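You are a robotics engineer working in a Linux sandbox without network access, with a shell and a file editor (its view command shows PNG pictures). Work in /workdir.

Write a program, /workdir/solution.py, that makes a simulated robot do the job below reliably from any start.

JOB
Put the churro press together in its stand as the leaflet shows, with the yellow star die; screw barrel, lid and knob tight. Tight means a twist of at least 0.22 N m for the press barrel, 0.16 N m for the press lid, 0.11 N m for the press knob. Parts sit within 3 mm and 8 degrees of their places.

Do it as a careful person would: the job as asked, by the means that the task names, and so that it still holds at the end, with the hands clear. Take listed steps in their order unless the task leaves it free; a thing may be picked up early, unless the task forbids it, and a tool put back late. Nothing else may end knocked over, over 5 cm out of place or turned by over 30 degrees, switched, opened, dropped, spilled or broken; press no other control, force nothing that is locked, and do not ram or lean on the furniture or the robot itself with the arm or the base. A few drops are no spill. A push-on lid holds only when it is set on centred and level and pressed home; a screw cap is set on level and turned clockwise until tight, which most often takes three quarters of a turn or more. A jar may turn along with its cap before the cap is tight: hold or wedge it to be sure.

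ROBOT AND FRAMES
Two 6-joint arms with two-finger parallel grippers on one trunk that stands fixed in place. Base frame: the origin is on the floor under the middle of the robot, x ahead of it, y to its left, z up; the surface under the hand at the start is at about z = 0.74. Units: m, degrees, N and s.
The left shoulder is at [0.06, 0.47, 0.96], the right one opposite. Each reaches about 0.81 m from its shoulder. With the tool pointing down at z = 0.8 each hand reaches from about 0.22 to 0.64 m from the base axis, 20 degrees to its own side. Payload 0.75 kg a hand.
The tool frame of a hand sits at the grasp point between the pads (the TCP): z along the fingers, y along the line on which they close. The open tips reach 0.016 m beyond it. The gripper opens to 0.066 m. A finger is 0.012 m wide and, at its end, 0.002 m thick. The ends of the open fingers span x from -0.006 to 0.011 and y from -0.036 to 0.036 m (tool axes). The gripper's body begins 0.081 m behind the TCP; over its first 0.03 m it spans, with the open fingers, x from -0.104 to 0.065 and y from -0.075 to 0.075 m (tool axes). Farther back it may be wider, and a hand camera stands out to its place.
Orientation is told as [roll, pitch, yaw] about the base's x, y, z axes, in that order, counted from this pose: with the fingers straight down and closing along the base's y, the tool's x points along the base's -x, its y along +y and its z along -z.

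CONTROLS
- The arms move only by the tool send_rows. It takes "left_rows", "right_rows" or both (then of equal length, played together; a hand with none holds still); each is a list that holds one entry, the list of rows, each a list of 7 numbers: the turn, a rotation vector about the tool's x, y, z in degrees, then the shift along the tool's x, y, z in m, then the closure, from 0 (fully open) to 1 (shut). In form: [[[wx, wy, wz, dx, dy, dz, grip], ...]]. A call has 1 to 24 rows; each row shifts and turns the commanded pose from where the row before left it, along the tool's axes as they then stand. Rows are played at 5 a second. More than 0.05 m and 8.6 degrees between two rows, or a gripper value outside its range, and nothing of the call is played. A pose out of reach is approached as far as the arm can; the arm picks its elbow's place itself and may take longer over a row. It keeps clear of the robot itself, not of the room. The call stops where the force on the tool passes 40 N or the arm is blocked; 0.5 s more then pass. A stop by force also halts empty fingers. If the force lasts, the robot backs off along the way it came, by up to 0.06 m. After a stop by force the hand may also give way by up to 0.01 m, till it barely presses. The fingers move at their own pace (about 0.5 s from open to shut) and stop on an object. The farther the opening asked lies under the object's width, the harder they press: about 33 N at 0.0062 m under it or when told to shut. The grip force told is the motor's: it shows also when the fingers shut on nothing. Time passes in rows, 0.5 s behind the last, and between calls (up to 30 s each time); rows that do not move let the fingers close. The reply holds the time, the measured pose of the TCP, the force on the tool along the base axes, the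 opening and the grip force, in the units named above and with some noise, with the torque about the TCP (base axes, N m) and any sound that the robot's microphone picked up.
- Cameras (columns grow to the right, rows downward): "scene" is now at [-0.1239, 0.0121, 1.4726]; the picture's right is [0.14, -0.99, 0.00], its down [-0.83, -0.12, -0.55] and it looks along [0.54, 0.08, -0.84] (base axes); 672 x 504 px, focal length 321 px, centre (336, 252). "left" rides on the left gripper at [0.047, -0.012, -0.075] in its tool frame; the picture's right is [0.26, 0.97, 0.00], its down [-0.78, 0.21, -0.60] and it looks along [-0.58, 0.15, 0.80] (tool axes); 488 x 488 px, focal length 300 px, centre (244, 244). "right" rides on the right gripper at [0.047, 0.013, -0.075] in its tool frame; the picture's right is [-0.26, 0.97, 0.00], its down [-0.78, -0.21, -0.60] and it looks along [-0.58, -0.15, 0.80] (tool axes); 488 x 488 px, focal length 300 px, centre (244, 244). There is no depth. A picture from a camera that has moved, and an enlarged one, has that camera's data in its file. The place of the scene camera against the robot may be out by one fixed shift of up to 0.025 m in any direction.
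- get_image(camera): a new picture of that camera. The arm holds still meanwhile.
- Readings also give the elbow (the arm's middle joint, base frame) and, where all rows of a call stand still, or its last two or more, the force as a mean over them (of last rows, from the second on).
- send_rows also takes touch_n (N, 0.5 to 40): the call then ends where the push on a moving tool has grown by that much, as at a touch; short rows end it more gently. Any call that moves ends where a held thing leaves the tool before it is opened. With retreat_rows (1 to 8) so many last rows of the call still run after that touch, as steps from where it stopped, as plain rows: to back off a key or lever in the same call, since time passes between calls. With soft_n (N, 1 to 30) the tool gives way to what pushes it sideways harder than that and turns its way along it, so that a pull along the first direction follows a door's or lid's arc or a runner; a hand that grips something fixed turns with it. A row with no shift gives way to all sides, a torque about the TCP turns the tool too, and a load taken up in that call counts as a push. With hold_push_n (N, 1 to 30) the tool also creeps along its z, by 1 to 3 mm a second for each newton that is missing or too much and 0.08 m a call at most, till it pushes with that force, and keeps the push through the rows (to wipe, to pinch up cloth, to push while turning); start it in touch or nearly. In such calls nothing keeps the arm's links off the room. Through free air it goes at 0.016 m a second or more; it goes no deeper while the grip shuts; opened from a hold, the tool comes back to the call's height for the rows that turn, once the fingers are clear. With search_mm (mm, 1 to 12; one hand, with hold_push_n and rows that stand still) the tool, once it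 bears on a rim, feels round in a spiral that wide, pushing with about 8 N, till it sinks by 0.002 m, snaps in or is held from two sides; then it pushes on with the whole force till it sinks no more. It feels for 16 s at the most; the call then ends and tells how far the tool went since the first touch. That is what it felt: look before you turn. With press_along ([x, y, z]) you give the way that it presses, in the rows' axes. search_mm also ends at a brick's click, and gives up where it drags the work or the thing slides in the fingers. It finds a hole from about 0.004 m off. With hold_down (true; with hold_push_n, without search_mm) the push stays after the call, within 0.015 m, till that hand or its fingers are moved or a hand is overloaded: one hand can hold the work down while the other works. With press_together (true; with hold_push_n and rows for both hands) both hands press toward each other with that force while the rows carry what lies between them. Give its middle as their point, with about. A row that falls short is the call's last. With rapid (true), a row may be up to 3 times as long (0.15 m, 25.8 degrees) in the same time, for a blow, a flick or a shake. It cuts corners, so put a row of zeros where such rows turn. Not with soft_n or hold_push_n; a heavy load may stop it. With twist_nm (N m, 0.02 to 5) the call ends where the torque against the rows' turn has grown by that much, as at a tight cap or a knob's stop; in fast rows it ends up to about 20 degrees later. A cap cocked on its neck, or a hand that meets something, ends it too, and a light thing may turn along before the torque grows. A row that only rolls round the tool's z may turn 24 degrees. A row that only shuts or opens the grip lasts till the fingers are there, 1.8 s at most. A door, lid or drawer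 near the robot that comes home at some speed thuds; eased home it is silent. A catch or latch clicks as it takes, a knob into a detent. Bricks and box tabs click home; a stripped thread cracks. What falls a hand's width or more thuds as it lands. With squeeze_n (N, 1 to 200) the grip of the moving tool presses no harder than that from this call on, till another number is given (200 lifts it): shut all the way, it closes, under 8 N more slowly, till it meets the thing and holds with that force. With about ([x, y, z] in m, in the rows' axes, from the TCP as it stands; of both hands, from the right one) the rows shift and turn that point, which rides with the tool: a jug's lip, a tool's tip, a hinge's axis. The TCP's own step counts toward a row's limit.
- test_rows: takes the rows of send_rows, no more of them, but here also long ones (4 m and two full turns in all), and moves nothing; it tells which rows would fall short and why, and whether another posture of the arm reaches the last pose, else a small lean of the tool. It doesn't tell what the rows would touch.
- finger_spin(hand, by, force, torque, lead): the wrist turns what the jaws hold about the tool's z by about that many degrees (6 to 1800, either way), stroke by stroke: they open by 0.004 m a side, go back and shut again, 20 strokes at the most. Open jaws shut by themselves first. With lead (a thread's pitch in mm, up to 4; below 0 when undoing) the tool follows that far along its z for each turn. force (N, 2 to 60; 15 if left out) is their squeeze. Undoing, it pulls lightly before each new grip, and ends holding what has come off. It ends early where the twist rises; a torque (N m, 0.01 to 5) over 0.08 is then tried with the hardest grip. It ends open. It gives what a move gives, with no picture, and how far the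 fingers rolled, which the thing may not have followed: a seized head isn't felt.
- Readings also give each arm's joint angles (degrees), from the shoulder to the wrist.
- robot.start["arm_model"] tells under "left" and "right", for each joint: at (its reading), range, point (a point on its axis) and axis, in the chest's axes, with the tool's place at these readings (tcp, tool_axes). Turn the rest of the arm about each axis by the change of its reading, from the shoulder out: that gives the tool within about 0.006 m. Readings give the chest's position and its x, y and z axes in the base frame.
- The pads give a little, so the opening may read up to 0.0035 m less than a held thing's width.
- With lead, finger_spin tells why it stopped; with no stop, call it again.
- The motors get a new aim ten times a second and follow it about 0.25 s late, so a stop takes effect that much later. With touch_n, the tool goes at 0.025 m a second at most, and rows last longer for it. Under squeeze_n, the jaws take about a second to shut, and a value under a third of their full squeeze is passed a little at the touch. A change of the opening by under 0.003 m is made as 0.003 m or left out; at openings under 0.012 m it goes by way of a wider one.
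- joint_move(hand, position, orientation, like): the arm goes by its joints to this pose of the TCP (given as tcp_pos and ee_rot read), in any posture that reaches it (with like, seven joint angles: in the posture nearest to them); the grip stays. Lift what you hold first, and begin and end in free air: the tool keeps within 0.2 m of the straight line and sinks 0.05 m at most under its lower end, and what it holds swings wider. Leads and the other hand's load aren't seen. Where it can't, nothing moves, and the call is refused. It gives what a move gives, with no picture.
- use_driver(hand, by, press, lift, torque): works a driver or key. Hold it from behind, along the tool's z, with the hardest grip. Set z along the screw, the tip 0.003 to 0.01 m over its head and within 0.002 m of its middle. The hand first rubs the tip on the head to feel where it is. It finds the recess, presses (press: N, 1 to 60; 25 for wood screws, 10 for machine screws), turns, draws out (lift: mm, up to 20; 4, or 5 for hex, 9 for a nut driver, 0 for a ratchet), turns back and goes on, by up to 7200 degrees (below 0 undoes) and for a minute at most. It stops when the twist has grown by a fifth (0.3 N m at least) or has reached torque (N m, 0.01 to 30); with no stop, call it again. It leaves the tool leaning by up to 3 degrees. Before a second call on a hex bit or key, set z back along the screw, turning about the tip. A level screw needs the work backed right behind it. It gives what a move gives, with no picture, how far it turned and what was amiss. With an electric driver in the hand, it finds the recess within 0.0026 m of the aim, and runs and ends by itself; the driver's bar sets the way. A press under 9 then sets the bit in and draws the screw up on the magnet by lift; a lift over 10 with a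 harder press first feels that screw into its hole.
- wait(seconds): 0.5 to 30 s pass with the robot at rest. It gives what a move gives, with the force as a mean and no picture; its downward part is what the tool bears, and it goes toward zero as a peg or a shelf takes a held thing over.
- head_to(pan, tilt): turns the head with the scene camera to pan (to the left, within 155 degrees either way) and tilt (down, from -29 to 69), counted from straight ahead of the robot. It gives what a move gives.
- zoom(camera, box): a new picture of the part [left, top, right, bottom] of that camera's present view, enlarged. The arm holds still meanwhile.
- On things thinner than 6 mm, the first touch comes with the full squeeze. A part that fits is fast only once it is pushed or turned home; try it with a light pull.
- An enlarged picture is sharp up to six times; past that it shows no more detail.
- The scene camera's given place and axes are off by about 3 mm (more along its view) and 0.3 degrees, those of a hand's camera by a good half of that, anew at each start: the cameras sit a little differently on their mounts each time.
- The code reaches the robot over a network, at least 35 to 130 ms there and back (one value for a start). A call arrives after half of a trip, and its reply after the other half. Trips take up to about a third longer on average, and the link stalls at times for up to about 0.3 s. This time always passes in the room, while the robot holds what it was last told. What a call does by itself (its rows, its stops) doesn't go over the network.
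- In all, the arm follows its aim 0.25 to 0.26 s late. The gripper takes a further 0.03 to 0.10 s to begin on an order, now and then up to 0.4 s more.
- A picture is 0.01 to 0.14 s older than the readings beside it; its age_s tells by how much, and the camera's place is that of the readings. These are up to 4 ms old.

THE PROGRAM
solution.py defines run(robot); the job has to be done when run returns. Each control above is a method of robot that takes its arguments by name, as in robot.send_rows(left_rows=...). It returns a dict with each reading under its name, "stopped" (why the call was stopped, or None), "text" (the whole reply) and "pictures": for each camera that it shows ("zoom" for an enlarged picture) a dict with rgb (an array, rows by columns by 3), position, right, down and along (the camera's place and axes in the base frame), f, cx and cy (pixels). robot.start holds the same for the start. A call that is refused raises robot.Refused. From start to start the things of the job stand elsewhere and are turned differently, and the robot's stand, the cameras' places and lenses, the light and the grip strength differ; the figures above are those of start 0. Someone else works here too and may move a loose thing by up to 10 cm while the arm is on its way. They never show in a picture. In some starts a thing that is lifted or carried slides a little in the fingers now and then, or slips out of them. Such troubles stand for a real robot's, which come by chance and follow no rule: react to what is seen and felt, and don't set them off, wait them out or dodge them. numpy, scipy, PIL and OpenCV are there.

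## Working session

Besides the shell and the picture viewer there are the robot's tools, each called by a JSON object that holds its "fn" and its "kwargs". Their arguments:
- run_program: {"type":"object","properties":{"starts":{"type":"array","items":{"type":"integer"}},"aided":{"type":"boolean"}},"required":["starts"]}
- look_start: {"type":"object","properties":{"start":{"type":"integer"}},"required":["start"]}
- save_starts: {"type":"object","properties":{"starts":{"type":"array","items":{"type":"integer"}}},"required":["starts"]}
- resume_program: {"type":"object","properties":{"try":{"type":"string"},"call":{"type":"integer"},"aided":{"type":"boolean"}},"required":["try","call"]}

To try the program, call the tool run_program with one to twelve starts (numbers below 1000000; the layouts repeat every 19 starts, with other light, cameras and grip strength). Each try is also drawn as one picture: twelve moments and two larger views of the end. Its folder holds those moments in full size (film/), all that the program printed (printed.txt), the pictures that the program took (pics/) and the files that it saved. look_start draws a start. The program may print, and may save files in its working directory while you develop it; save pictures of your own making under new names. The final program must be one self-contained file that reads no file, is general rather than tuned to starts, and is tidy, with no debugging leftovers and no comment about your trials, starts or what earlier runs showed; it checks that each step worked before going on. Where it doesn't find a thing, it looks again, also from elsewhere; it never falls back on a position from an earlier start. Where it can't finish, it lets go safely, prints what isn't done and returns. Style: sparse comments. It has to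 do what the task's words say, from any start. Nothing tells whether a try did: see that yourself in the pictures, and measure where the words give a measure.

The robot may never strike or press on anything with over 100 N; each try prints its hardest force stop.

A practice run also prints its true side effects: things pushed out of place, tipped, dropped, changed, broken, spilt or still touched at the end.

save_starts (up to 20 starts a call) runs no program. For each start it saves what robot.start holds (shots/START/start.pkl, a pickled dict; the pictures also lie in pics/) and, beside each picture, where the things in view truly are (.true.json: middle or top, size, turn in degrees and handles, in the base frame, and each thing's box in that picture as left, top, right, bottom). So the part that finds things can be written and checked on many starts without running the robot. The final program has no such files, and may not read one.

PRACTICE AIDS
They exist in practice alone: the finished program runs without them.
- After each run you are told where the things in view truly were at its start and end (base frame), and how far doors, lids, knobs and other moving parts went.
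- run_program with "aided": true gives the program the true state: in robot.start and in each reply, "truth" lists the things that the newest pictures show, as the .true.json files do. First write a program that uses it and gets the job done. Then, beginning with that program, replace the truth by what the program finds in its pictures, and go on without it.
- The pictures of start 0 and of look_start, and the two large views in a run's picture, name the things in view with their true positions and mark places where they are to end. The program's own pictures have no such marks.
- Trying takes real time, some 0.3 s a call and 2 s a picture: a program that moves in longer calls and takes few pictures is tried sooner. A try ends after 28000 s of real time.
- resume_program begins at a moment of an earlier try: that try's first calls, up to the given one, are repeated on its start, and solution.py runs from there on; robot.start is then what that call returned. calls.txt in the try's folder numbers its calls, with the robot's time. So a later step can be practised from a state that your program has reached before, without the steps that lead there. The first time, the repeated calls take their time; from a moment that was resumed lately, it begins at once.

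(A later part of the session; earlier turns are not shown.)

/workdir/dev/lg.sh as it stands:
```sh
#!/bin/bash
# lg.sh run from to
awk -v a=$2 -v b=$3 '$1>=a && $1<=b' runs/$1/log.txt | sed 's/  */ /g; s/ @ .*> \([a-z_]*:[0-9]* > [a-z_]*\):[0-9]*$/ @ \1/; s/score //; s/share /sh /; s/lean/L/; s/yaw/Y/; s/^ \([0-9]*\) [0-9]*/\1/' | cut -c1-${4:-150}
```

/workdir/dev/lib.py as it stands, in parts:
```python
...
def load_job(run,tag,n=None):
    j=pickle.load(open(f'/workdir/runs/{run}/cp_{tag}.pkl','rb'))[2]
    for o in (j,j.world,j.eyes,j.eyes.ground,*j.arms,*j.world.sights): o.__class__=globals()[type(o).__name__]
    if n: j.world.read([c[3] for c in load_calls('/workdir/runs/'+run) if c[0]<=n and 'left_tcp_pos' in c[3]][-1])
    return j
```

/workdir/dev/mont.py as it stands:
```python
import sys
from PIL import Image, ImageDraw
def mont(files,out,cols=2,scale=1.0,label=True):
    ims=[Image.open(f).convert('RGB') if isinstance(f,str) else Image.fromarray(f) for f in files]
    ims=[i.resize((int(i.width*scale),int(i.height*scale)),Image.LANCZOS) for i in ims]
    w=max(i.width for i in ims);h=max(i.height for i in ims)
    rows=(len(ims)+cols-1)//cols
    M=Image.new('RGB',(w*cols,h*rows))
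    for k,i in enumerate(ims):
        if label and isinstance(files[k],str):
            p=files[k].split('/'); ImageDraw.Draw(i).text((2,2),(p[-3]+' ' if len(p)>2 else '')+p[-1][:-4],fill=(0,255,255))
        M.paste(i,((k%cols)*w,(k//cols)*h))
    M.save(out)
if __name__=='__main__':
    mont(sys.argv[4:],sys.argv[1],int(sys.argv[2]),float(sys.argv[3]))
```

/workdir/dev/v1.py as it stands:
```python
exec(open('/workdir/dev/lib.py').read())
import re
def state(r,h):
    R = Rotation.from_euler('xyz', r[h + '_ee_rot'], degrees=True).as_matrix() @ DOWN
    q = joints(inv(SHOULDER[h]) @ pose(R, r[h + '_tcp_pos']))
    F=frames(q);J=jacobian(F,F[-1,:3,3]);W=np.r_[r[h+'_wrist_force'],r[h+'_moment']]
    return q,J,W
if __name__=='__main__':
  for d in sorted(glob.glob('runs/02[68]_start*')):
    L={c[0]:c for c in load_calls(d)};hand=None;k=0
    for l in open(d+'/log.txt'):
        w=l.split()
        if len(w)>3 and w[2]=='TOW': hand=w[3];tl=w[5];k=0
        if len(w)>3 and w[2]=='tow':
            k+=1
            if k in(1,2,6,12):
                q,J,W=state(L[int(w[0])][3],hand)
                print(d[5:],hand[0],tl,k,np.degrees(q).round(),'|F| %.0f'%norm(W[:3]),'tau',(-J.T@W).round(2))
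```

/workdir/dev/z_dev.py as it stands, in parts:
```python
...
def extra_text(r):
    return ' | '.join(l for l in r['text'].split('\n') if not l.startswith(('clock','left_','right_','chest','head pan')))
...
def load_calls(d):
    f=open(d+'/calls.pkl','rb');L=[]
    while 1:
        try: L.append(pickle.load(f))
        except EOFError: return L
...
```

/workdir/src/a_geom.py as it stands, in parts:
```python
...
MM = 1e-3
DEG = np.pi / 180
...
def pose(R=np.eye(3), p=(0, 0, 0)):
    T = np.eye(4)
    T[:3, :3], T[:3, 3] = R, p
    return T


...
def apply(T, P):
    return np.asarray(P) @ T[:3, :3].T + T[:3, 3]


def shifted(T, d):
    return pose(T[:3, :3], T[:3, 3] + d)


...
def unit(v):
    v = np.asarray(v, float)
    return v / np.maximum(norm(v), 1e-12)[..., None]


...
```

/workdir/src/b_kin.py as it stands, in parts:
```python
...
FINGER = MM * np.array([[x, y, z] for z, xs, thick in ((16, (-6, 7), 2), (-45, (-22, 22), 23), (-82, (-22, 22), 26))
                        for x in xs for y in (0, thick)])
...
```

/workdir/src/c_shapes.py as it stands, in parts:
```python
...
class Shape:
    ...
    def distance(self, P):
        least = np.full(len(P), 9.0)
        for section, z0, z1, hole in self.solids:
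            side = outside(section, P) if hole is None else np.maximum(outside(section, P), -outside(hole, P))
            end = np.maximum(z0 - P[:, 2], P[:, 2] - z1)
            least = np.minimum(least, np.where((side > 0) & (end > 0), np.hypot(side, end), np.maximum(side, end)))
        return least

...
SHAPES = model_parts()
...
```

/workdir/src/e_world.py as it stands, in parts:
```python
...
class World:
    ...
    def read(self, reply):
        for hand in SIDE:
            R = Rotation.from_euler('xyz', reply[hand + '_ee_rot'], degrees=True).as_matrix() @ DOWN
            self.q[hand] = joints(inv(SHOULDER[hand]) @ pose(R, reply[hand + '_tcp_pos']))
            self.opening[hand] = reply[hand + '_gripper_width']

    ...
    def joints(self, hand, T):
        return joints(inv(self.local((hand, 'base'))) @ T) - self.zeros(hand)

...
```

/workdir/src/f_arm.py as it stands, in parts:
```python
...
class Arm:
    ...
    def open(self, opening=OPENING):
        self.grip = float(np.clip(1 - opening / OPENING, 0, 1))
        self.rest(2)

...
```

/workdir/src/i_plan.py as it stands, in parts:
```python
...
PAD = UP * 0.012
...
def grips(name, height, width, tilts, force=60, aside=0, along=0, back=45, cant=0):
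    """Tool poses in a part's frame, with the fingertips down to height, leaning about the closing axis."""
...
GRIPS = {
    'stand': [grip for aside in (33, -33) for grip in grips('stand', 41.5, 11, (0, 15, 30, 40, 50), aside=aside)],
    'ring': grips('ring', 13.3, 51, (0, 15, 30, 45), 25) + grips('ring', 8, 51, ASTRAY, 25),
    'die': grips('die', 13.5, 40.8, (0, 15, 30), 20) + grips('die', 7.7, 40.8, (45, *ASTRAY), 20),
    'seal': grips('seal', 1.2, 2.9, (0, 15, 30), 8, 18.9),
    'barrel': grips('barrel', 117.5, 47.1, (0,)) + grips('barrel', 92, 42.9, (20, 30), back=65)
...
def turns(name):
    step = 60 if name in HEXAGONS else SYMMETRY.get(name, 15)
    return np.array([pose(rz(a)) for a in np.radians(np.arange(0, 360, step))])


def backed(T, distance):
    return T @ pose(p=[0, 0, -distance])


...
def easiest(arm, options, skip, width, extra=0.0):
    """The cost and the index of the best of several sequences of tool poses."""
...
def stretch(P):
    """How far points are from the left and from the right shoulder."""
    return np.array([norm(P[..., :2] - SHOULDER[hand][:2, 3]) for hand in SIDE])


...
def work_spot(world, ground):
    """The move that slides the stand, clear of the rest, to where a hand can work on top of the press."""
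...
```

```bash
cd /workdir && export OPENBLAS_NUM_THREADS=1 && cat > dev/v3.py <<'E'
exec(open('/workdir/dev/lib.py').read())
for run in ['029_start106','029_start103','029_start101','029_start97','029_start110','029_start112','028_start71','028_start58']:
    j=load_job(run,'prepare');move=work_spot(j.world,j.eyes.ground);S=j.world.pose('stand')
    print(run,'stretch',stretch(S[:3,3]),'move',move/MM)
    move=unit(move)*0.09;L=[]
    for arm in j.arms:
        for grip in GRIPS['stand']:
            for G in turns('stand')@grip.T:
                poses=np.stack([S@G,backed(S@G,grip.back),shifted(S,move)@G])[None]
                c,_=easiest(arm,poses,['stand'],grip.width)
                if np.isfinite(c):
                    q=np.degrees(j.world.joints(arm.hand,poses[0]))
                    th=np.degrees(np.arccos(unit((S@G@[*PAD,1]-S[:,3])[:2])@unit(move[:2])))
                    L.append((round(th),-q[0,2],arm.hand[0],round(grip.tilt/DEG),c,q[2,4]))
    seen=set()
    for th,q3,h,t,c,q5 in sorted(L):
        if (th,h) not in seen and th<100: seen.add((th,h));print('    off %d %s tilt %d q3 %.0f cost %.1f q5 end %.0f'%(th,h,t,-q3,c,q5))
E
python3 dev/v3.py; dev/lg.sh 029_start106 272 286 200
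```

```text
029_start106 stretch [0.68 0.72] move [-259.28   61.84   -0.01]
    off 27 r tilt 40 q3 46 cost 1.7 q5 end 20
    off 33 l tilt 50 q3 69 cost 1.1 q5 end 23
    off 87 l tilt 50 q3 68 cost 0.7 q5 end 32
    off 93 l tilt 50 q3 48 cost 1.5 q5 end 38
029_start103 stretch [0.64 0.7 ] move [-258.55   43.     -0.01]
    off 24 l tilt 50 q3 83 cost 1.3 q5 end 27
    off 36 r tilt 40 q3 56 cost 1.1 q5 end 21
    off 84 l tilt 50 q3 73 cost 0.6 q5 end 34
    off 96 l tilt 50 q3 85 cost 0.9 q5 end 30
029_start101 stretch [0.62 0.7 ] move [-248.8    20.28   -0.  ]
    off 20 r tilt 40 q3 56 cost 2.7 q5 end 19
    off 20 l tilt 50 q3 54 cost 5.7 q5 end 63
    off 40 l tilt 30 q3 76 cost 0.6 q5 end 21
    off 80 l tilt 50 q3 80 cost 0.5 q5 end 50
029_start97 stretch [0.64 0.62] move [-202.02  -31.23    0.  ]
    off 16 l tilt 30 q3 69 cost 0.4 q5 end 25
    off 16 r tilt 15 q3 48 cost 1.6 q5 end 55
    off 44 r tilt 30 q3 75 cost 0.8 q5 end 20
    off 76 r tilt 50 q3 76 cost 0.6 q5 end 53
    off 76 l tilt 50 q3 55 cost 1.1 q5 end 53
029_start110 stretch [0.6  0.61] move [-156.58  -58.82   -0.01]
    off 17 l tilt 30 q3 81 cost 0.3 q5 end 27
    off 17 r tilt 40 q3 58 cost 1.0 q5 end 56
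    off 43 r tilt 50 q3 98 cost 2.4 q5 end 19
    off 43 l tilt 50 q3 75 cost 0.7 q5 end 50
    off 77 r tilt 50 q3 88 cost 0.8 q5 end 42
    off 77 l tilt 50 q3 50 cost 1.6 q5 end 73
029_start112 stretch [0.58 0.76] move [-150.85   50.09   -0.01]
    off 18 l tilt 50 q3 89 cost 0.9 q5 end 47
    off 42 l tilt 50 q3 80 cost 0.4 q5 end 60
    off 78 l tilt 50 q3 102 cost 2.4 q5 end 26
028_start71 stretch [0.63 0.61] move [-195.18  -35.69    0.  ]
    off 22 l tilt 30 q3 72 cost 0.5 q5 end 23
    off 22 r tilt 40 q3 55 cost 4.5 q5 end 58
    off 38 r tilt 30 q3 78 cost 0.8 q5 end 18
    off 38 l tilt 50 q3 57 cost 2.8 q5 end 54
    off 82 r tilt 50 q3 83 cost 0.6 q5 end 47
    off 98 l tilt 50 q3 73 cost 0.5 q5 end 54
    off 98 r tilt 50 q3 62 cost 4.7 q5 end 52
028_start58 stretch [0.59 0.64] move [-181.56   55.24   -0.  ]
    off 19 r tilt 40 q3 78 cost 1.3 q5 end 14
    off 19 l tilt 40 q3 62 cost 0.7 q5 end 57
    off 41 l tilt 50 q3 101 cost 2.2 q5 end 21
    off 41 r tilt 15 q3 39 cost 2.6 q5 end 63
    off 79 l tilt 50 q3 93 cost 0.7 q5 end 41
273 see stand scene 0.94 sh 1.00 chi 0.1 [-4.34 0.41 0.23 0.02 -0.03 1.54] (562.1 15.1 740.2 L 0.0 Y 85)
273 see tray scene 0.89 sh 0.96 chi 0.1 [-0.87 -0.37 1.00 -0.14 -0.61 -0.12] (487.7 277.4 741.0 L 0.6 Y 90)
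273 see second tray scene 0.80 sh 0.94 chi 0.2 [-1.07 0.27 1.64 -0.18 -0.49 -0.11] (484.1 -202.4 741.6 L 0.5 Y 90)
273 see piston scene 0.83 sh 1.00 chi 0.0 [-0.14 0.08 0.14 -0.01 -0.01 -0.00] (573.8 -375.8 745.6 L 1.1 Y 0)
273 see barrel scene 0.82 sh 1.00 chi 0.0 [ 0.12 -0.02 -0.15 -0.00 0.02 0.00] (558.7 -110.4 746.4 L 0.1 Y -0)
273 see ring scene 0.92 sh 1.00 chi 0.0 [-0.18 -0.07 0.21 -0.06 -0.04 0.02] (533.9 217.0 745.8 L 0.0 Y 30)
273 see lid scene 0.94 sh 1.00 chi 0.0 [-0.26 0.07 0.30 -0.03 -0.01 -0.01] (508.0 -236.2 746.1 L 0.1 Y -0)
273 see die scene 0.96 sh 1.00 chi 0.0 [ 0.29 0.17 -0.43 -0.04 0.06 -0.02] (377.4 296.7 741.1 L 7.6 Y -0)
273 see seal scene 0.96 sh 1.00 chi 0.0 [-0.51 -0.27 0.56 -0.03 0.02 -0.00] (537.9 328.7 750.3 L 0.3 Y -0)
273 see bar scene 0.94 sh 1.00 chi 0.0 [-0.15 0.06 0.21 0.01 0.05 0.01] (436.6 -162.9 745.7 L 0.1 Y 90)
273 see green die scene 0.92 sh 1.00 chi 0.1 [ 0.21 0.05 -0.35 -0.04 0.14 -0.01] (443.8 197.5 748.7 L 0.1 Y -0)
273 see white die scene 0.97 sh 1.00 chi 0.0 [ 0.09 0.05 -0.13 0.00 -0.01 -0.00] (444.5 357.5 749.2 L 0.1 Y -0)
273 see knob scene 0.82 sh 1.00 chi 0.1 [ 0.77 -0.43 -1.11 -0.00 -0.14 0.00] (361.9 -278.9 737.0 L 1.7 Y 0)
273 see piston holder scene 0.80 sh 0.97 chi 0.0 [ 2.25 -1.05 -2.66 0.28 0.87 0.00] (536.6 -288.8 744.0 L 1.1 Y 0)
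273 see die holder scene 0.97 sh 1.00 chi 0.0 [-1.93 -0.92 2.50 0.27 0.02 0.00] (437.4 274.2 754.5 L 0.3 Y 0)
273 TOW right tilt 30 cost 2.9 [-234.26 64.39 -0. ]
275 travel right [ 45. 54. 51. 7. 45. -13.] miss [ 0.13 0.01 0.12 -0.1 -0.02 0.15]
276 see stand right 0.94 sh 0.96 chi 0.1 [ 0.04 -0.02 -0.05 -0.05 0.03 0.06] (562.3 15.1 740.0 L 0.1 Y 85)
278 line up [ 1.28 0.10 2.68 0.38 -0.37 0.05]
279 STOP right stopped in row 4 (right hand): the force on the tool passed its limit at 40 N (the readings are from after the stop); the commanded pose is now the measured one right joints allow a tur
280 regained [ 0.01 1.34 0.25 -0.02 0.07 0.03]
280 TROUBLE the right arm was stopped @ line_up:1085 > play
280 STEP recover cpu 29
284 STOP right stopped in row 4 (right hand): the force on the tool passed its limit at 40 N (the readings are from after the stop); the commanded pose is now the measured one right joints allow a tur
285 regained [ 0. 1.36 0.18 -0. 0.51 0. ]
285 TROUBLE the right arm was stopped @ follow:996 > play
```

```bash
cd /workdir && export OPENBLAS_NUM_THREADS=1 && cat > dev/v4.py <<'E'
exec(open('/workdir/dev/v1.py').read().split("if __name__")[0])
rows=[]
for d in sorted(glob.glob('runs/02[89]_start*')):
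    S=[]
    for n,name,k,r in load_calls(d):
        if name=='send_rows':
            h='left' if 'left_rows' in k else 'right'
            if k[h+'_rows'][0][-1][6]<1 and not r['stopped']:
                q,J,W=state(r,h);u=np.array([np.cos(q[0]),np.sin(q[0]),0]);S.append((q[2]/DEG,W[:3]@u,W[2],h=='left'))
    S=np.array(S);o=''
    for lo,hi in((35,50),(50,58),(58,68),(68,80),(80,100),(100,130)):
        m=(S[:,0]>=lo)&(S[:,0]<hi)
        o+=' | %3d %4.0f %3.0f'%(m.sum(),S[m,1].min(initial=0),S[m,1].max(initial=0))
    print('%-14s'%d[5:],o)
E
python3 dev/v4.py; dev/lg.sh 029_start112 452 463 200;dev/lg.sh 029_start96 1158 1166 200; dev/lg.sh 029_start108 1038 1046 200
```

```text
028_start58     |   0    0   0 |  11  -25   8 |  58  -26  27 |  43  -21  22 | 155  -21  22 |  74  -14  17
028_start59     |  24  -28  12 |  22  -16  32 | 137  -23  25 | 115  -21  22 |  29  -18  14 |  76  -13  16
028_start60     |   5   -2  16 |   7  -28  11 |  93  -24  26 | 162  -22  25 |  30  -18  19 |  82  -14  15
028_start64     |   1    0   6 |   2  -25   6 |   4  -28   0 |  41  -19  23 |  52  -20  19 |  99  -15  18
028_start66     |   0    0   0 |   5  -27   0 |  23  -24  25 | 116  -19  20 | 193  -18  19 |  95  -13  13
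028_start71     |   1  -16   0 |  20  -24  13 | 135  -24  27 | 101  -21  21 |  40  -17  18 |  63  -13  15
028_start72     |  10  -30  13 |  21  -26   9 |   7  -25   9 |  15  -18  25 |  14  -16  22 |  72  -15  17
028_start73     |   0    0   0 |   2  -27   0 |  34  -25  27 | 150  -25  23 | 158  -17  19 |  88  -15  18
028_start76     |   1    0   3 |   3  -26   4 |  24  -23   5 | 172  -21  21 | 175  -18  19 |  65  -15  17
028_start86     |   0    0   0 |   6  -29   0 |  51  -25  15 |  55  -21  23 | 265  -19  18 |  91  -12  17
029_start100    |   0    0   0 |   0    0   0 |  16  -25   6 |  40  -20  22 | 240  -19  14 |  94  -14  14
029_start101    |   0    0   0 |  69  -32  11 |  47  -28  28 |   3  -21   6 |   6  -18  17 |  33  -17  15
029_start102    |  15  -32  19 |   2  -28   0 | 102  -25  26 | 187  -23  23 |  32  -17  18 | 114  -14  18
029_start103    |  89  -31  25 |  31  -31  32 |   6  -27   6 |   5  -18   5 |   3  -18  19 |  34  -17  17
029_start104    |   2  -28   0 |  23  -25  13 |  17  -26   5 | 137  -22  21 | 212  -19  17 |  84  -15  16
029_start106    |  20  -35  18 |  55  -32  34 |  34  -28  31 |   1  -15   0 |   3  -19   4 |  46  -12  15
029_start108    |   0    0   0 |   9  -32  30 |  11  -29   6 | 152  -23  23 | 182  -20  20 |  87  -15  15
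029_start110    |   9   -6  10 |   6  -29   4 |  17  -25   0 |  14  -14  21 |  16  -19  20 |  57  -13  17
029_start112    |  10  -28   0 |  12  -31   0 |  25  -27   7 | 158  -25  23 | 194  -20  22 |  77  -17  20
029_start96     |   2  -20   0 |  17  -24   8 |  36  -24   9 | 173  -20  22 | 182  -21  22 |  95  -15  19
029_start97     |  30  -31  11 |  70  -27  31 | 160  -25  27 | 151  -21  23 |  40  -16  17 |  73  -12  15
029_start99     |   0    0   0 |   5  -22   6 |  14  -28  26 | 103  -23  24 | 204  -18  20 |  71  -15  19
453 see piston scene 0.87 sh 0.61 chi 13.0 [-0.95 -1.90 2.48 -1.07 -0.08 0.07] (400.3 -287.2 778.0 L 0.7 Y 0)
453 in hand piston 9.7 (-122.8 0.9 -83.8 L 59.2 Y 82) TRUE@453 [0.399, -0.286, 0.876] y19 t1
455 travel right [65. 42. 38. -6. 43. 12.] miss [-0.14 0.07 0.49 0.43 0.31 -0.13]
456 see stand scene 0.92 sh 0.53 chi 0.1 [-0.13 -0.02 0.14 0.03 0.05 0.02] (377.1 177.6 740.2 L 0.1 Y -1)
456 hidden stand right
457 see barrel scene 0.91 sh 0.68 chi 0.2 [ 0.08 -0.00 -0.00 0.04 0.06 -0.00] (377.1 177.6 796.0 L 0.1 Y -164)
457 hidden barrel right
458 see piston right 0.82 sh 0.14 chi 11.9 [ 0.43 -1.74 4.44 0.32 -0.91 0.06] (376.3 173.1 946.5 L 0.5 Y 134)
459 see piston scene 0.76 sh 0.78 chi 15.2 [ 1.03 0.13 1.23 -0.25 -0.75 0.02] (377.1 174.2 943.9 L 1.0 Y 134)
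459 in hand piston 9.7 (-121.9 0.3 -82.7 L 59.3 Y 82) TRUE@459 [0.374, 0.177, 1.04] y153 t1
460 STOP right stopped in row 4 (right hand): the force on the tool passed its limit at 40 N (the readings are from after the stop); the commanded pose is now the measured one right joints allow a tur
461 regained [ 0.02 1.2 0.67 -0.06 -0.2 0.04]
461 TROUBLE the right arm was stopped @ follow:996 > play
1159 1638 screw knob 2213 twist -0.19 lag 0.94 (0.9 0.5 238.2 L 0.2 Y -108) [3.5, -7.3, 24.0]
1161 1640 screw knob 2217 twist -0.23 lag 1.44 (1.0 0.8 238.1 L 0.2 Y -112) [3.0, -8.0, 26.5]
1163 1642 screw knob 2221 twist -0.24 lag 1.43 (1.0 0.8 238.1 L 0.2 Y -116) [0.5, -2.2, 26.1]
1164 1644 STOP left stopped in row 4 (left hand): the force on the tool passed its limit at 40 N (the readings are from after the stop); the commanded pose is now the measured one left joints allow a 
1165 1644 regained [ 0.01 0.95 0.38 -0. -0.01 0.01]
1165 1644 TROUBLE the left arm was stopped @ press:1123 > play
1038 1444 screw knob 2180 twist -0.10 lag 0.63 (0.9 -1.4 236.9 L 0.6 Y 44) [5.8, -5.4, 22.4]
1039 1444 screw knob 2185 twist -0.12 lag 0.80 (0.8 -1.4 236.9 L 0.5 Y 39) [4.4, -3.9, 20.7]
1041 1447 screw knob 2190 twist -0.18 lag 0.74 (0.9 -1.3 236.9 L 0.5 Y 34) [1.6, -0.7, 20.0]
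1043 1449 screw knob 2194 twist -0.21 lag 0.87 (0.9 -1.3 236.9 L 0.6 Y 30) [2.7, -1.7, 23.9]
1044 1451 STOP left stopped in row 4 (left hand): the force on the tool passed its limit at 40 N (the readings are from after the stop); the commanded pose is now the measured one left joints allow a 
1045 1452 regained [0. 0.92 0.35 0. 0. 0. ]
1045 1452 TROUBLE the left arm was stopped @ press:1123 > play
```

```bash
cd /workdir && export OPENBLAS_NUM_THREADS=1 && cat > dev/v5.py <<'E'
exec(open('/workdir/dev/v1.py').read().split("if __name__")[0])
for d,a,b in(('runs/029_start108',1038,1044),('runs/029_start96',1156,1164)):
    for n,name,k,r in load_calls(d):
        if a<=n<=b:
            h='left';R=np.array(k[h+'_rows'][0]);q,J,W=state(r,h)
            print(n,len(R),R[:,:3].sum(0),R[:,3:6].sum(0)*1000,'q',np.degrees(q),W[:3],r[h+'_tcp_pos'],r['clock'])
            if r['stopped']: print(extra_text(r)[:600])
E
python3 dev/v5.py; for s in 97 99 100 102 104 112; do grep "screw knob" runs/029_start$s/log.txt | tail -7 | awk '{printf "%s %s %s%s%s | ", $5,$7,$(NF-2),$(NF-1),$NF}'; grep "TIGHT knob" runs/029_start$s/log.txt | cut -c22-; done
```

```text
1038 1 [0. 0. 5.] [ 0.   -0.    0.01] q [-42.36  14.79  80.69  -3.05  85.48 139.87] [ 5.8 -5.4 22.4] [0.3702, 0.1728, 1.0068] 1443.7
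1039 1 [0. 0. 5.] [ 0.   -0.    0.01] q [-42.33  14.75  80.76  -3.09  85.37 144.7 ] [ 4.4 -3.9 20.7] [0.3703, 0.1728, 1.0068] 1444.5
1040 4 [ 0.3  -0.39 -0.02] [-0.29 -0.5   3.22] q [-42.34  14.77  80.72  -3.08  85.42 145.39] [ 6.6 -4.6 23.3] [0.3703, 0.1728, 1.0068] 1445.9
1041 1 [0. 0. 5.] [ 0.   -0.    0.01] q [-42.37  14.73  80.78  -3.07  85.36 149.76] [ 1.6 -0.7 20. ] [0.3701, 0.1727, 1.0068] 1446.8
1042 4 [ 0.26 -0.41 -0.02] [-0.33 -0.47  3.21] q [-42.37  14.75  80.75  -3.06  85.41 150.45] [ 4.7 -4.3 25.4] [0.3701, 0.1727, 1.0068] 1448.3
1043 1 [0. 0. 4.] [ 0.   -0.    0.01] q [-42.4   14.72  80.8   -3.01  85.34 153.62] [ 2.7 -1.7 23.9] [0.3701, 0.1727, 1.0068] 1449.3
1044 4 [ 0.23 -0.43 -0.02] [-0.37 -0.44  3.21] q [-42.38  14.66  80.88  -3.09  85.1  154.56] [ 5.4 -4.5  6.7] [0.3704, 0.1723, 1.0068] 1451.0
left joints allow a turn about the tool's z of: [20.0, -330.0] | stops so far: 1, the hardest at 40 N | stopped in row 4 (left hand): the force on the tool passed its limit at 40 N (the readings are from after the stop); the commanded pose is now the measured one
1156 1 [0. 0. 5.] [0.   0.   0.01] q [ -61.2    18.03   75.97    1.     84.95 -149.39] [-0.4 -0.7 17.5] [0.281, 0.0752, 1.0063] 1634.3
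1157 1 [0. 0. 5.] [0.   0.   0.01] q [ -61.21   18.08   75.89    1.02   85.05 -143.99] [ 0.3 -1.2 17.2] [0.281, 0.0752, 1.0063] 1635.2
1158 4 [-0.33 -0.43  0.01] [-0.55  0.53  3.48] q [ -61.18   17.97   76.06    0.95   84.9  -143.35] [-0.1 -2.3 21.4] [0.2809, 0.0754, 1.0063] 1636.6
1159 1 [0. 0. 4.] [ 0.   -0.    0.01] q [ -61.18   17.99   76.03    0.95   84.93 -140.05] [ 3.5 -7.3 24. ] [0.2809, 0.0754, 1.0063] 1637.5
1160 4 [-0.36 -0.4   0.01] [-0.51  0.56  3.48] q [ -61.25   17.95   76.1     1.08   84.9  -139.64] [ 1.8 -2.8 24.9] [0.2807, 0.0755, 1.0062] 1638.9
1161 1 [0. 0. 4.] [ 0.   -0.    0.01] q [ -61.27   17.95   76.1     1.09   84.91 -136.55] [ 3.  -8.  26.5] [0.2806, 0.0755, 1.0062] 1639.8
1162 4 [-0.39 -0.38  0.01] [-0.46  0.6   3.47] q [ -61.26   17.94   76.11    1.08   84.9  -135.85] [-1.9  3.4 23.9] [0.2806, 0.0755, 1.0062] 1641.2
1163 1 [0. 0. 4.] [ 0.   -0.    0.01] q [ -61.27   17.95   76.11    1.09   84.91 -132.55] [ 0.5 -2.2 26.1] [0.2806, 0.0755, 1.0062] 1642.0
1164 4 [-0.41 -0.35  0.01] [-0.42  0.62  3.46] q [ -61.3    17.93   76.12    1.08   84.9  -131.89] [-3.   6.4 -1.4] [0.2803, 0.0754, 1.0063] 1643.5
left joints allow a turn about the tool's z of: [300.0, -40.0] | stops so far: 1, the hardest at 40 N | stopped in row 4 (left hand): the force on the tool passed its limit at 40 N (the readings are from after the stop); the commanded pose is now the measured one
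2270 -0.17 [6.8,12.2,14.9] | 2275 -0.16 [9.6,17.9,19.9] | 2280 -0.20 [-4.6,-8.5,8.1] | 2284 -0.17 [-5.6,-12.1,8.5] | 2289 -0.21 [2.9,3.6,21.0] | 2293 -0.18 [2.6,5.3,22.2] | 2298 -0.23 [0.9,2.9,24.3] |  idle 0.05
2190 -0.17 [5.6,-7.7,28.8] | 2193 -0.18 [5.7,-8.2,28.7] | 2198 -0.22 [5.0,-5.9,24.1] | 2202 -0.21 [3.1,-3.9,22.9] | 2206 -0.25 [5.7,-8.8,29.3] | 2210 -0.24 [5.4,-8.5,28.5] | 2214 -0.24 [5.0,-9.1,27.7] |  idle 0.05
2195 -0.21 [5.4,-4.9,25.6] | 2199 -0.21 [2.5,-2.2,26.8] | 2204 -0.18 [3.1,-3.3,22.8] | 2208 -0.20 [1.4,-1.3,21.6] | 2212 -0.19 [4.2,-4.2,25.8] | 2216 -0.21 [7.9,-7.4,32.3] | 2220 -0.19 [4.0,-3.9,27.4] |  idle 0.04
2200 -0.15 [7.9,-16.7,16.1] | 2205 -0.09 [-3.6,7.0,2.6] | 2210 -0.16 [1.2,-3.7,10.8] | 2215 -0.18 [-0.4,-1.7,14.3] | 2220 -0.24 [5.6,-10.0,21.0] | 2224 -0.22 [4.8,-8.4,22.0] | 2228 -0.19 [5.0,-6.7,24.2] |  idle 0.05
2202 -0.12 [4.4,-5.8,21.8] | 2207 -0.15 [0.9,0.0,17.7] | 2212 -0.13 [4.0,-4.4,23.2] | 2217 -0.24 [5.3,-8.2,29.8] | 2221 -0.22 [8.0,-12.1,31.6] | 2225 -0.23 [9.5,-14.3,33.8] | 2229 -0.25 [3.6,-3.5,27.2] |  idle 0.05
2199 -0.22 [7.7,-8.2,28.2] | 2202 -0.28 [8.3,-8.2,30.1] | 2207 -0.17 [1.4,0.0,17.5] | 2212 -0.14 [0.4,0.6,17.9] | 2217 -0.25 [7.7,-6.1,26.8] | 2221 -0.24 [1.7,-1.1,27.3] | 2225 -0.23 [1.7,-2.2,28.8] |  idle 0.05
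```

```bash
cd /workdir && export OPENBLAS_NUM_THREADS=1 && grep -n "'stand'" src/c_shapes.py; cat > dev/v6.py <<'E'
exec(open('/workdir/dev/lib.py').read())
tip,root=FINGER[:4],FINGER[4:8]
P=np.concatenate([tip+t*(root-tip) for t in np.linspace(0,1,60)])
for tilt in (30,40,50,60):
  for height in (41.5,43.5):
    o=''
    for along in (0,-4,-7,-10,-13):
        g=[g for g in grips('stand',height,11,(tilt,),aside=33,along=along)][1]
        d=[]
        for op in (.0112,.029):
            Q=P+[0,op/2,0];Q=np.vstack([Q,Q*[1,-1,1]]);d.append(SHAPES['stand'].distance(apply(g.T,Q)).min()/MM)
        o+='  %d: %.1f %.1f'%(along,*d)
    print(tilt,height,o)
E
python3 dev/v6.py; dev/lg.sh 029_start110 215 290 170 | grep -E "SUNK|SITS|see (die|seal)|CLOSED|in hand|PICK" | head -40
```

```text
130:        'stand': Shape().solid(rectangle(137.2, 137.2), 0, 26.6).solid(40, 27, 39.75, 15.7)
164:SYMMETRY = {'stand': 180, 'ring': 60, 'bar': 180, 'tray': 180, 'second tray': 180}
167:HEAVY = ('stand', *TRAYS)
30 41.5   0: -1.3 2.0  -4: -3.3 2.0  -7: -4.8 2.0  -10: -5.8 -0.2  -13: -5.7 -2.3
30 43.5   0: -1.3 4.0  -4: -3.3 4.0  -7: -4.8 2.8  -10: -5.8 -0.2  -13: -5.5 -0.3
40 41.5   0: -1.3 2.1  -4: -3.3 2.1  -7: -4.8 2.1  -10: -5.7 -0.0  -13: -5.7 -0.4
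40 43.5   0: -1.3 4.1  -4: -3.3 4.1  -7: -4.8 3.3  -10: -5.7 1.6  -13: -5.5 1.1
50 41.5   0: -1.4 0.2  -4: -3.3 1.0  -7: -4.8 1.8  -10: -5.9 1.3  -13: -5.8 1.1
50 43.5   0: -1.4 1.9  -4: -3.3 2.8  -7: -4.8 3.5  -10: -5.8 2.6  -13: -5.5 1.1
60 41.5   0: -3.3 -2.4  -4: -3.3 -1.9  -7: -4.8 -1.6  -10: -5.8 -1.1  -13: -5.8 -0.8
60 43.5   0: -1.9 -0.7  -4: -3.3 -0.4  -7: -4.8 0.1  -10: -5.8 0.4  -13: -5.5 0.8
224 SUNK die left 2.0 (-1.6 0.4 52.4 L 0.3 Y -120)
229 see die left 0.88 sh 0.38 chi 0.4 [ 0.20 0.29 -0.10 0.07 -0.20 -0.00] (279.2 -61.4 773.5 L 0.2 Y -21)
230 see die scene 0.96 sh 0.20 chi 0.2 [ 0.12 -0.08 0.16 -0.28 -0.02 -0.00] (279.2 -61.5 773.7 L 0.3 Y -21)
230 SITS die (0.2 -0.2 33.7 L 0.1 Y -120) TRUE@230 [0.28, -0.059, 0.783] y-118 t0
237 see seal scene 0.92 sh 1.00 chi 26.2 [-1.00 0.45 0.06 -0.04 0.02 -0.00] (479.8 277.3 749.8 L 0.4 Y -0)
240 see seal left 0.94 sh 1.00 chi 31.9 [-4.61 -0.93 4.34 -0.22 0.25 -0.00] (476.2 276.1 753.9 L 0.3 Y 0)
240 PICK seal (476.9 275.6 754.1 L 0.3 Y -0) TRUE@240 [0.474, 0.279, 0.756] y-90 t0
249 CLOSED seal 2.8 8.6 [ 0.14 -1.23 1.15 -0.23 -0.27 0.25]
251 see seal left 0.92 sh 0.55 chi 2.6 [-2.95 2.14 -0.34 -0.58 0.95 0.01] (473.1 278.9 790.3 L 1.3 Y -0)
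251 in hand seal 2.8 (-2.8 -18.5 -16.2 L 0.8 Y 30) TRUE@251 [0.471, 0.282, 0.793] y-99 t1
257 see seal left 0.94 sh 0.55 chi 0.1 [-0.10 0.06 0.21 0.10 0.12 -0.00] (279.9 -61.3 824.2 L 0.2 Y 39)
257 in hand seal 2.8 (-2.9 -18.6 -16.2 L 0.8 Y 30) TRUE@257 [0.281, -0.06, 0.826] y-60 t1
271 SUNK seal left 0.6 (-1.0 0.2 63.0 L 0.3 Y -60)
276 see seal left 0.33 sh 0.63 chi 67.4 [ 3.18 -3.34 1.67 0.07 0.10 0.00] (282.2 -64.9 793.6 L 0.1 Y 39)
277 see seal scene 0.62 sh 0.39 chi 11.7 [ 3.27 0.26 0.15 0.19 -1.03 0.00] (282.3 -61.3 792.1 L 1.1 Y 39)
277 SITS seal (0.4 -0.9 55.4 L 0.1 Y -60) TRUE@277 [0.28, -0.061, 0.801] y-58 t21
286 see die holder scene 0.00 sh 0.00 chi 0.0 [13.69 5.98 -20.49 -0.28 -2.03 -0.00] (395.6 231.9 730.4 L 2.1 Y 0)
288 see seal scene 0.52 sh 0.63 chi 0.8 [ 0.10 0.07 0.40 -0.27 -0.13 -0.00] (279.9 -60.9 795.8 L 0.3 Y 39)
289 see seal scene 0.56 sh 0.64 chi 1.1 [ 0.01 0.04 0.71 -0.27 -0.37 -0.00] (279.8 -60.9 796.1 L 0.4 Y 39)
289 SITS seal (0.4 -1.0 55.8 L 0.2 Y -60) TRUE@289 [0.28, -0.061, 0.801] y-58 t21
```

```bash
cd /workdir && ls runs/029_start110/fit | grep -E "^02(7|5)" ; python3 dev/mont.py v/a.png 3 1 runs/029_start110/fit/0257_left_seal.jpg runs/029_start110/fit/0276_left_seal.jpg runs/029_start110/fit/0277_scene_seal.jpg; sed -n 120,170p src/c_shapes.py; dev/lg.sh 029_start110 258 276 170
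```

```text
0251_left_seal.jpg
0253_scene_stand.jpg
0254_left_stand.jpg
0255_scene_ring.jpg
0256_left_ring.jpg
0257_left_seal.jpg
0276_left_seal.jpg
0277_scene_seal.jpg
            else:
                round_it = np.vstack([section + t * (np.roll(section, 1, 0) - section) for t in np.arange(6) / 6])
            for z in np.linspace(z0, z1, 2 + int((z1 - z0) / 0.025)):
                rings.append(np.c_[round_it, np.full(len(round_it), z)])
        return np.vstack(rings)


def model_parts():
    nut, socket, plank = polygon(6, 51), polygon(6, 52.15), rectangle(119.7, 21.8)
    return {
        'stand': Shape().solid(rectangle(137.2, 137.2), 0, 26.6).solid(40, 27, 39.75, 15.7)
        .solid(40, 38.75, 50.6, socket).rim(rectangle(140, 140), 28, 20, 4).rim(40, 50.6, 64).rim(40, 28, 64)
        .wall(40, 28, 50.6, 8).rim(socket, 50.6, 12).rim(socket, 39.75, 12).rim(15.7, 39.75, 40).rim(15.7, 28, 40),
        'ring': Shape().solid(nut, 0, 2.9, 13.9).solid(nut, 0, 23.8, 21.06).rim(nut, 23.8, 12).rim(nut, 0, 12)
        .wall(nut, 0, 23.8, 8).rim(21.06, 23.8, 64).rim(13.9, 2.9, 40).rim(13.9, 0, 40).rim(21.06, 2.9, 40),
        'die': Shape().solid(20.4, 9.7, 17.8).solid(11, 0, 17.8).rim(20.4, 17.8, 64).rim(20.4, 9.7, 64)
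        .wall(20.4, 9.7, 17.8, 3).rim(11, 0, 32).wall(11, 0, 9.7, 4),
        'seal': Shape().solid(20.35, 0, 3.7, 17.43).rim(20.35, 3.7, 64).rim(20.35, 0, 64).rim(17.43, 3.7, 64)
        .rim(17.43, 0, 64),
        'barrel': Shape().solid(20.5, 0, 12).solid(21.47, 10, 105).solid(21.47, 10, 129.7, 19)
        .solid(23.55, 116, 128, 19).rim(19, 129.7, 64).rim(22.6, 129.7, 64).wall(23.55, 116, 128, 5)
        .wall(21.47, 12, 116, 30).rim(20.5, 0, 64).rim(17.6, 0, 64).rim(21.5, 115.5, 64),
        'piston': Shape().solid(16.9, 0, 16.3).solid(5.3, 0, 170.5).solid(2.92, 0, 194.7).rim(16.9, 16.3, 64)
        .rim(16.9, 0, 64).wall(16.9, 0, 16.3, 8).wall(5.3, 16.3, 170.5, 60).rim(5.3, 170.5, 24)
        .wall(2.92, 170.5, 194.7, 22).rim(2.92, 195.6, 32, 0.9).rim(5.3, 16.3, 24),
        'lid': Shape().solid(27.9, 0, 13.5, 6.42).solid(11.9, 12.5, 21.5, 6.42).rim(27.9, 13.5, 64).rim(27.9, 0, 64)
        .wall(27.9, 0, 13.5, 4).rim(11.9, 21.5, 40).rim(11.9, 13.5, 40).rim(6.42, 21.5, 32),
        'bar': Shape().solid(plank, 0, 15.5, 3.55).rim(plank, 15.5, 20).rim(plank, 0, 20).wall(plank, 0, 15.5, 4)
        .rim(3.55, 15.5, 24),
        'knob': Shape().solid(14.1, 14.1, 23.4).solid(14.85, 14.1, 22).solid(9.4, 0, 16).rim(14.85, 24.2, 64, 2.2)
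        .rim(14.85, 14.1, 64).wall(14.85, 14.1, 22, 4).rim(9.4, 0, 40).wall(9.4, 0, 14.1, 5),
    }


def model_others(die):
    tray = Shape().solid(rectangle(256, 196), 0, 4).solid(rectangle(257, 197), 0, 11, rectangle(250, 190))
    tray.rim(rectangle(259, 199), 12, 30, 2.5).rim(rectangle(249, 189), 11, 14).rim(rectangle(257, 197), 0, 20)
    holders = {name: Shape().solid(r, 0, z, hole).rim(r, z, 48).rim(hole, z, 48).rim(r, 0, 48).rim(hole, 0, 48)
               for name, r, hole, z in (('piston holder', 22.8, 18.8, 12), ('die holder', 15.2, 12.2, 12))}
    return {'tray': tray, 'second tray': tray, 'green die': die, 'white die': die, **holders}


SHAPES = model_parts()
SHAPES.update(model_others(SHAPES['die']))
SYMMETRY = {'stand': 180, 'ring': 60, 'bar': 180, 'tray': 180, 'second tray': 180}
TALL = ('barrel', 'piston')
TRAYS = ('tray', 'second tray')
HEAVY = ('stand', *TRAYS)
ROUGH = ('piston holder', 'die holder', *TRAYS)


259 line up [ 0.09 0.12 -0.43 -0.23 -0.12 0.49]
260 line up [-0.12 -1.68 3.84 -0.60 -0.29 0.09]
261 line up [-0.02 0.69 0.52 -0.32 -0.15 0.09]
262 lower [-0.13 1.09 -0.38 -0.32 -0.15 0.09] pushed 0.0 [2.2, -4.8, 4.8]
263 lower [ 0.01 0.64 -6.30 -0.50 -0.28 0.09] pushed 0.0 [-0.7, 1.4, 4.8]
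264 lower [ 0.49 -0.35 -3.39 -0.51 -0.28 0.08] pushed 0.0 [2.7, -6.6, 3.6]
265 lower [ 0.49 -0.35 -3.29 -0.51 -0.28 0.08] pushed 1.4 [-1.5, 3.1, 5.0]
266 lower [ 0.18 0.17 -2.33 -0.41 -0.26 0.08] pushed 1.6 [1.8, -3.3, 4.9]
267 lower [ 0.14 0.20 -1.27 -0.32 -0.15 0.07] pushed 1.7 [0.6, -2.2, 5.7]
268 lower [ 0.14 0.20 -0.87 -0.32 -0.15 0.07] pushed 2.5 [-0.8, 3.6, 5.6]
269 lower [ 0.04 0.63 -0.71 -0.23 -0.13 0.07] pushed 3.2 [7.4, -15.2, 11.0]
270 lower [-0.06 0.63 -0.61 -0.23 -0.13 0.07] pushed 3.7 [7.6, -14.9, 12.7]
271 lower [-0.06 0.63 -0.61 -0.23 -0.13 0.07] pushed 4.4 [7.1, -15.3, 13.4]
271 SUNK seal left 0.6 (-1.0 0.2 63.0 L 0.3 Y -60)
276 variants 0.33 -> 0.31 sh 0.78
276 see seal left 0.33 sh 0.63 chi 67.4 [ 3.18 -3.34 1.67 0.07 0.10 0.00] (282.2 -64.9 793.6 L 0.1 Y 39)
```

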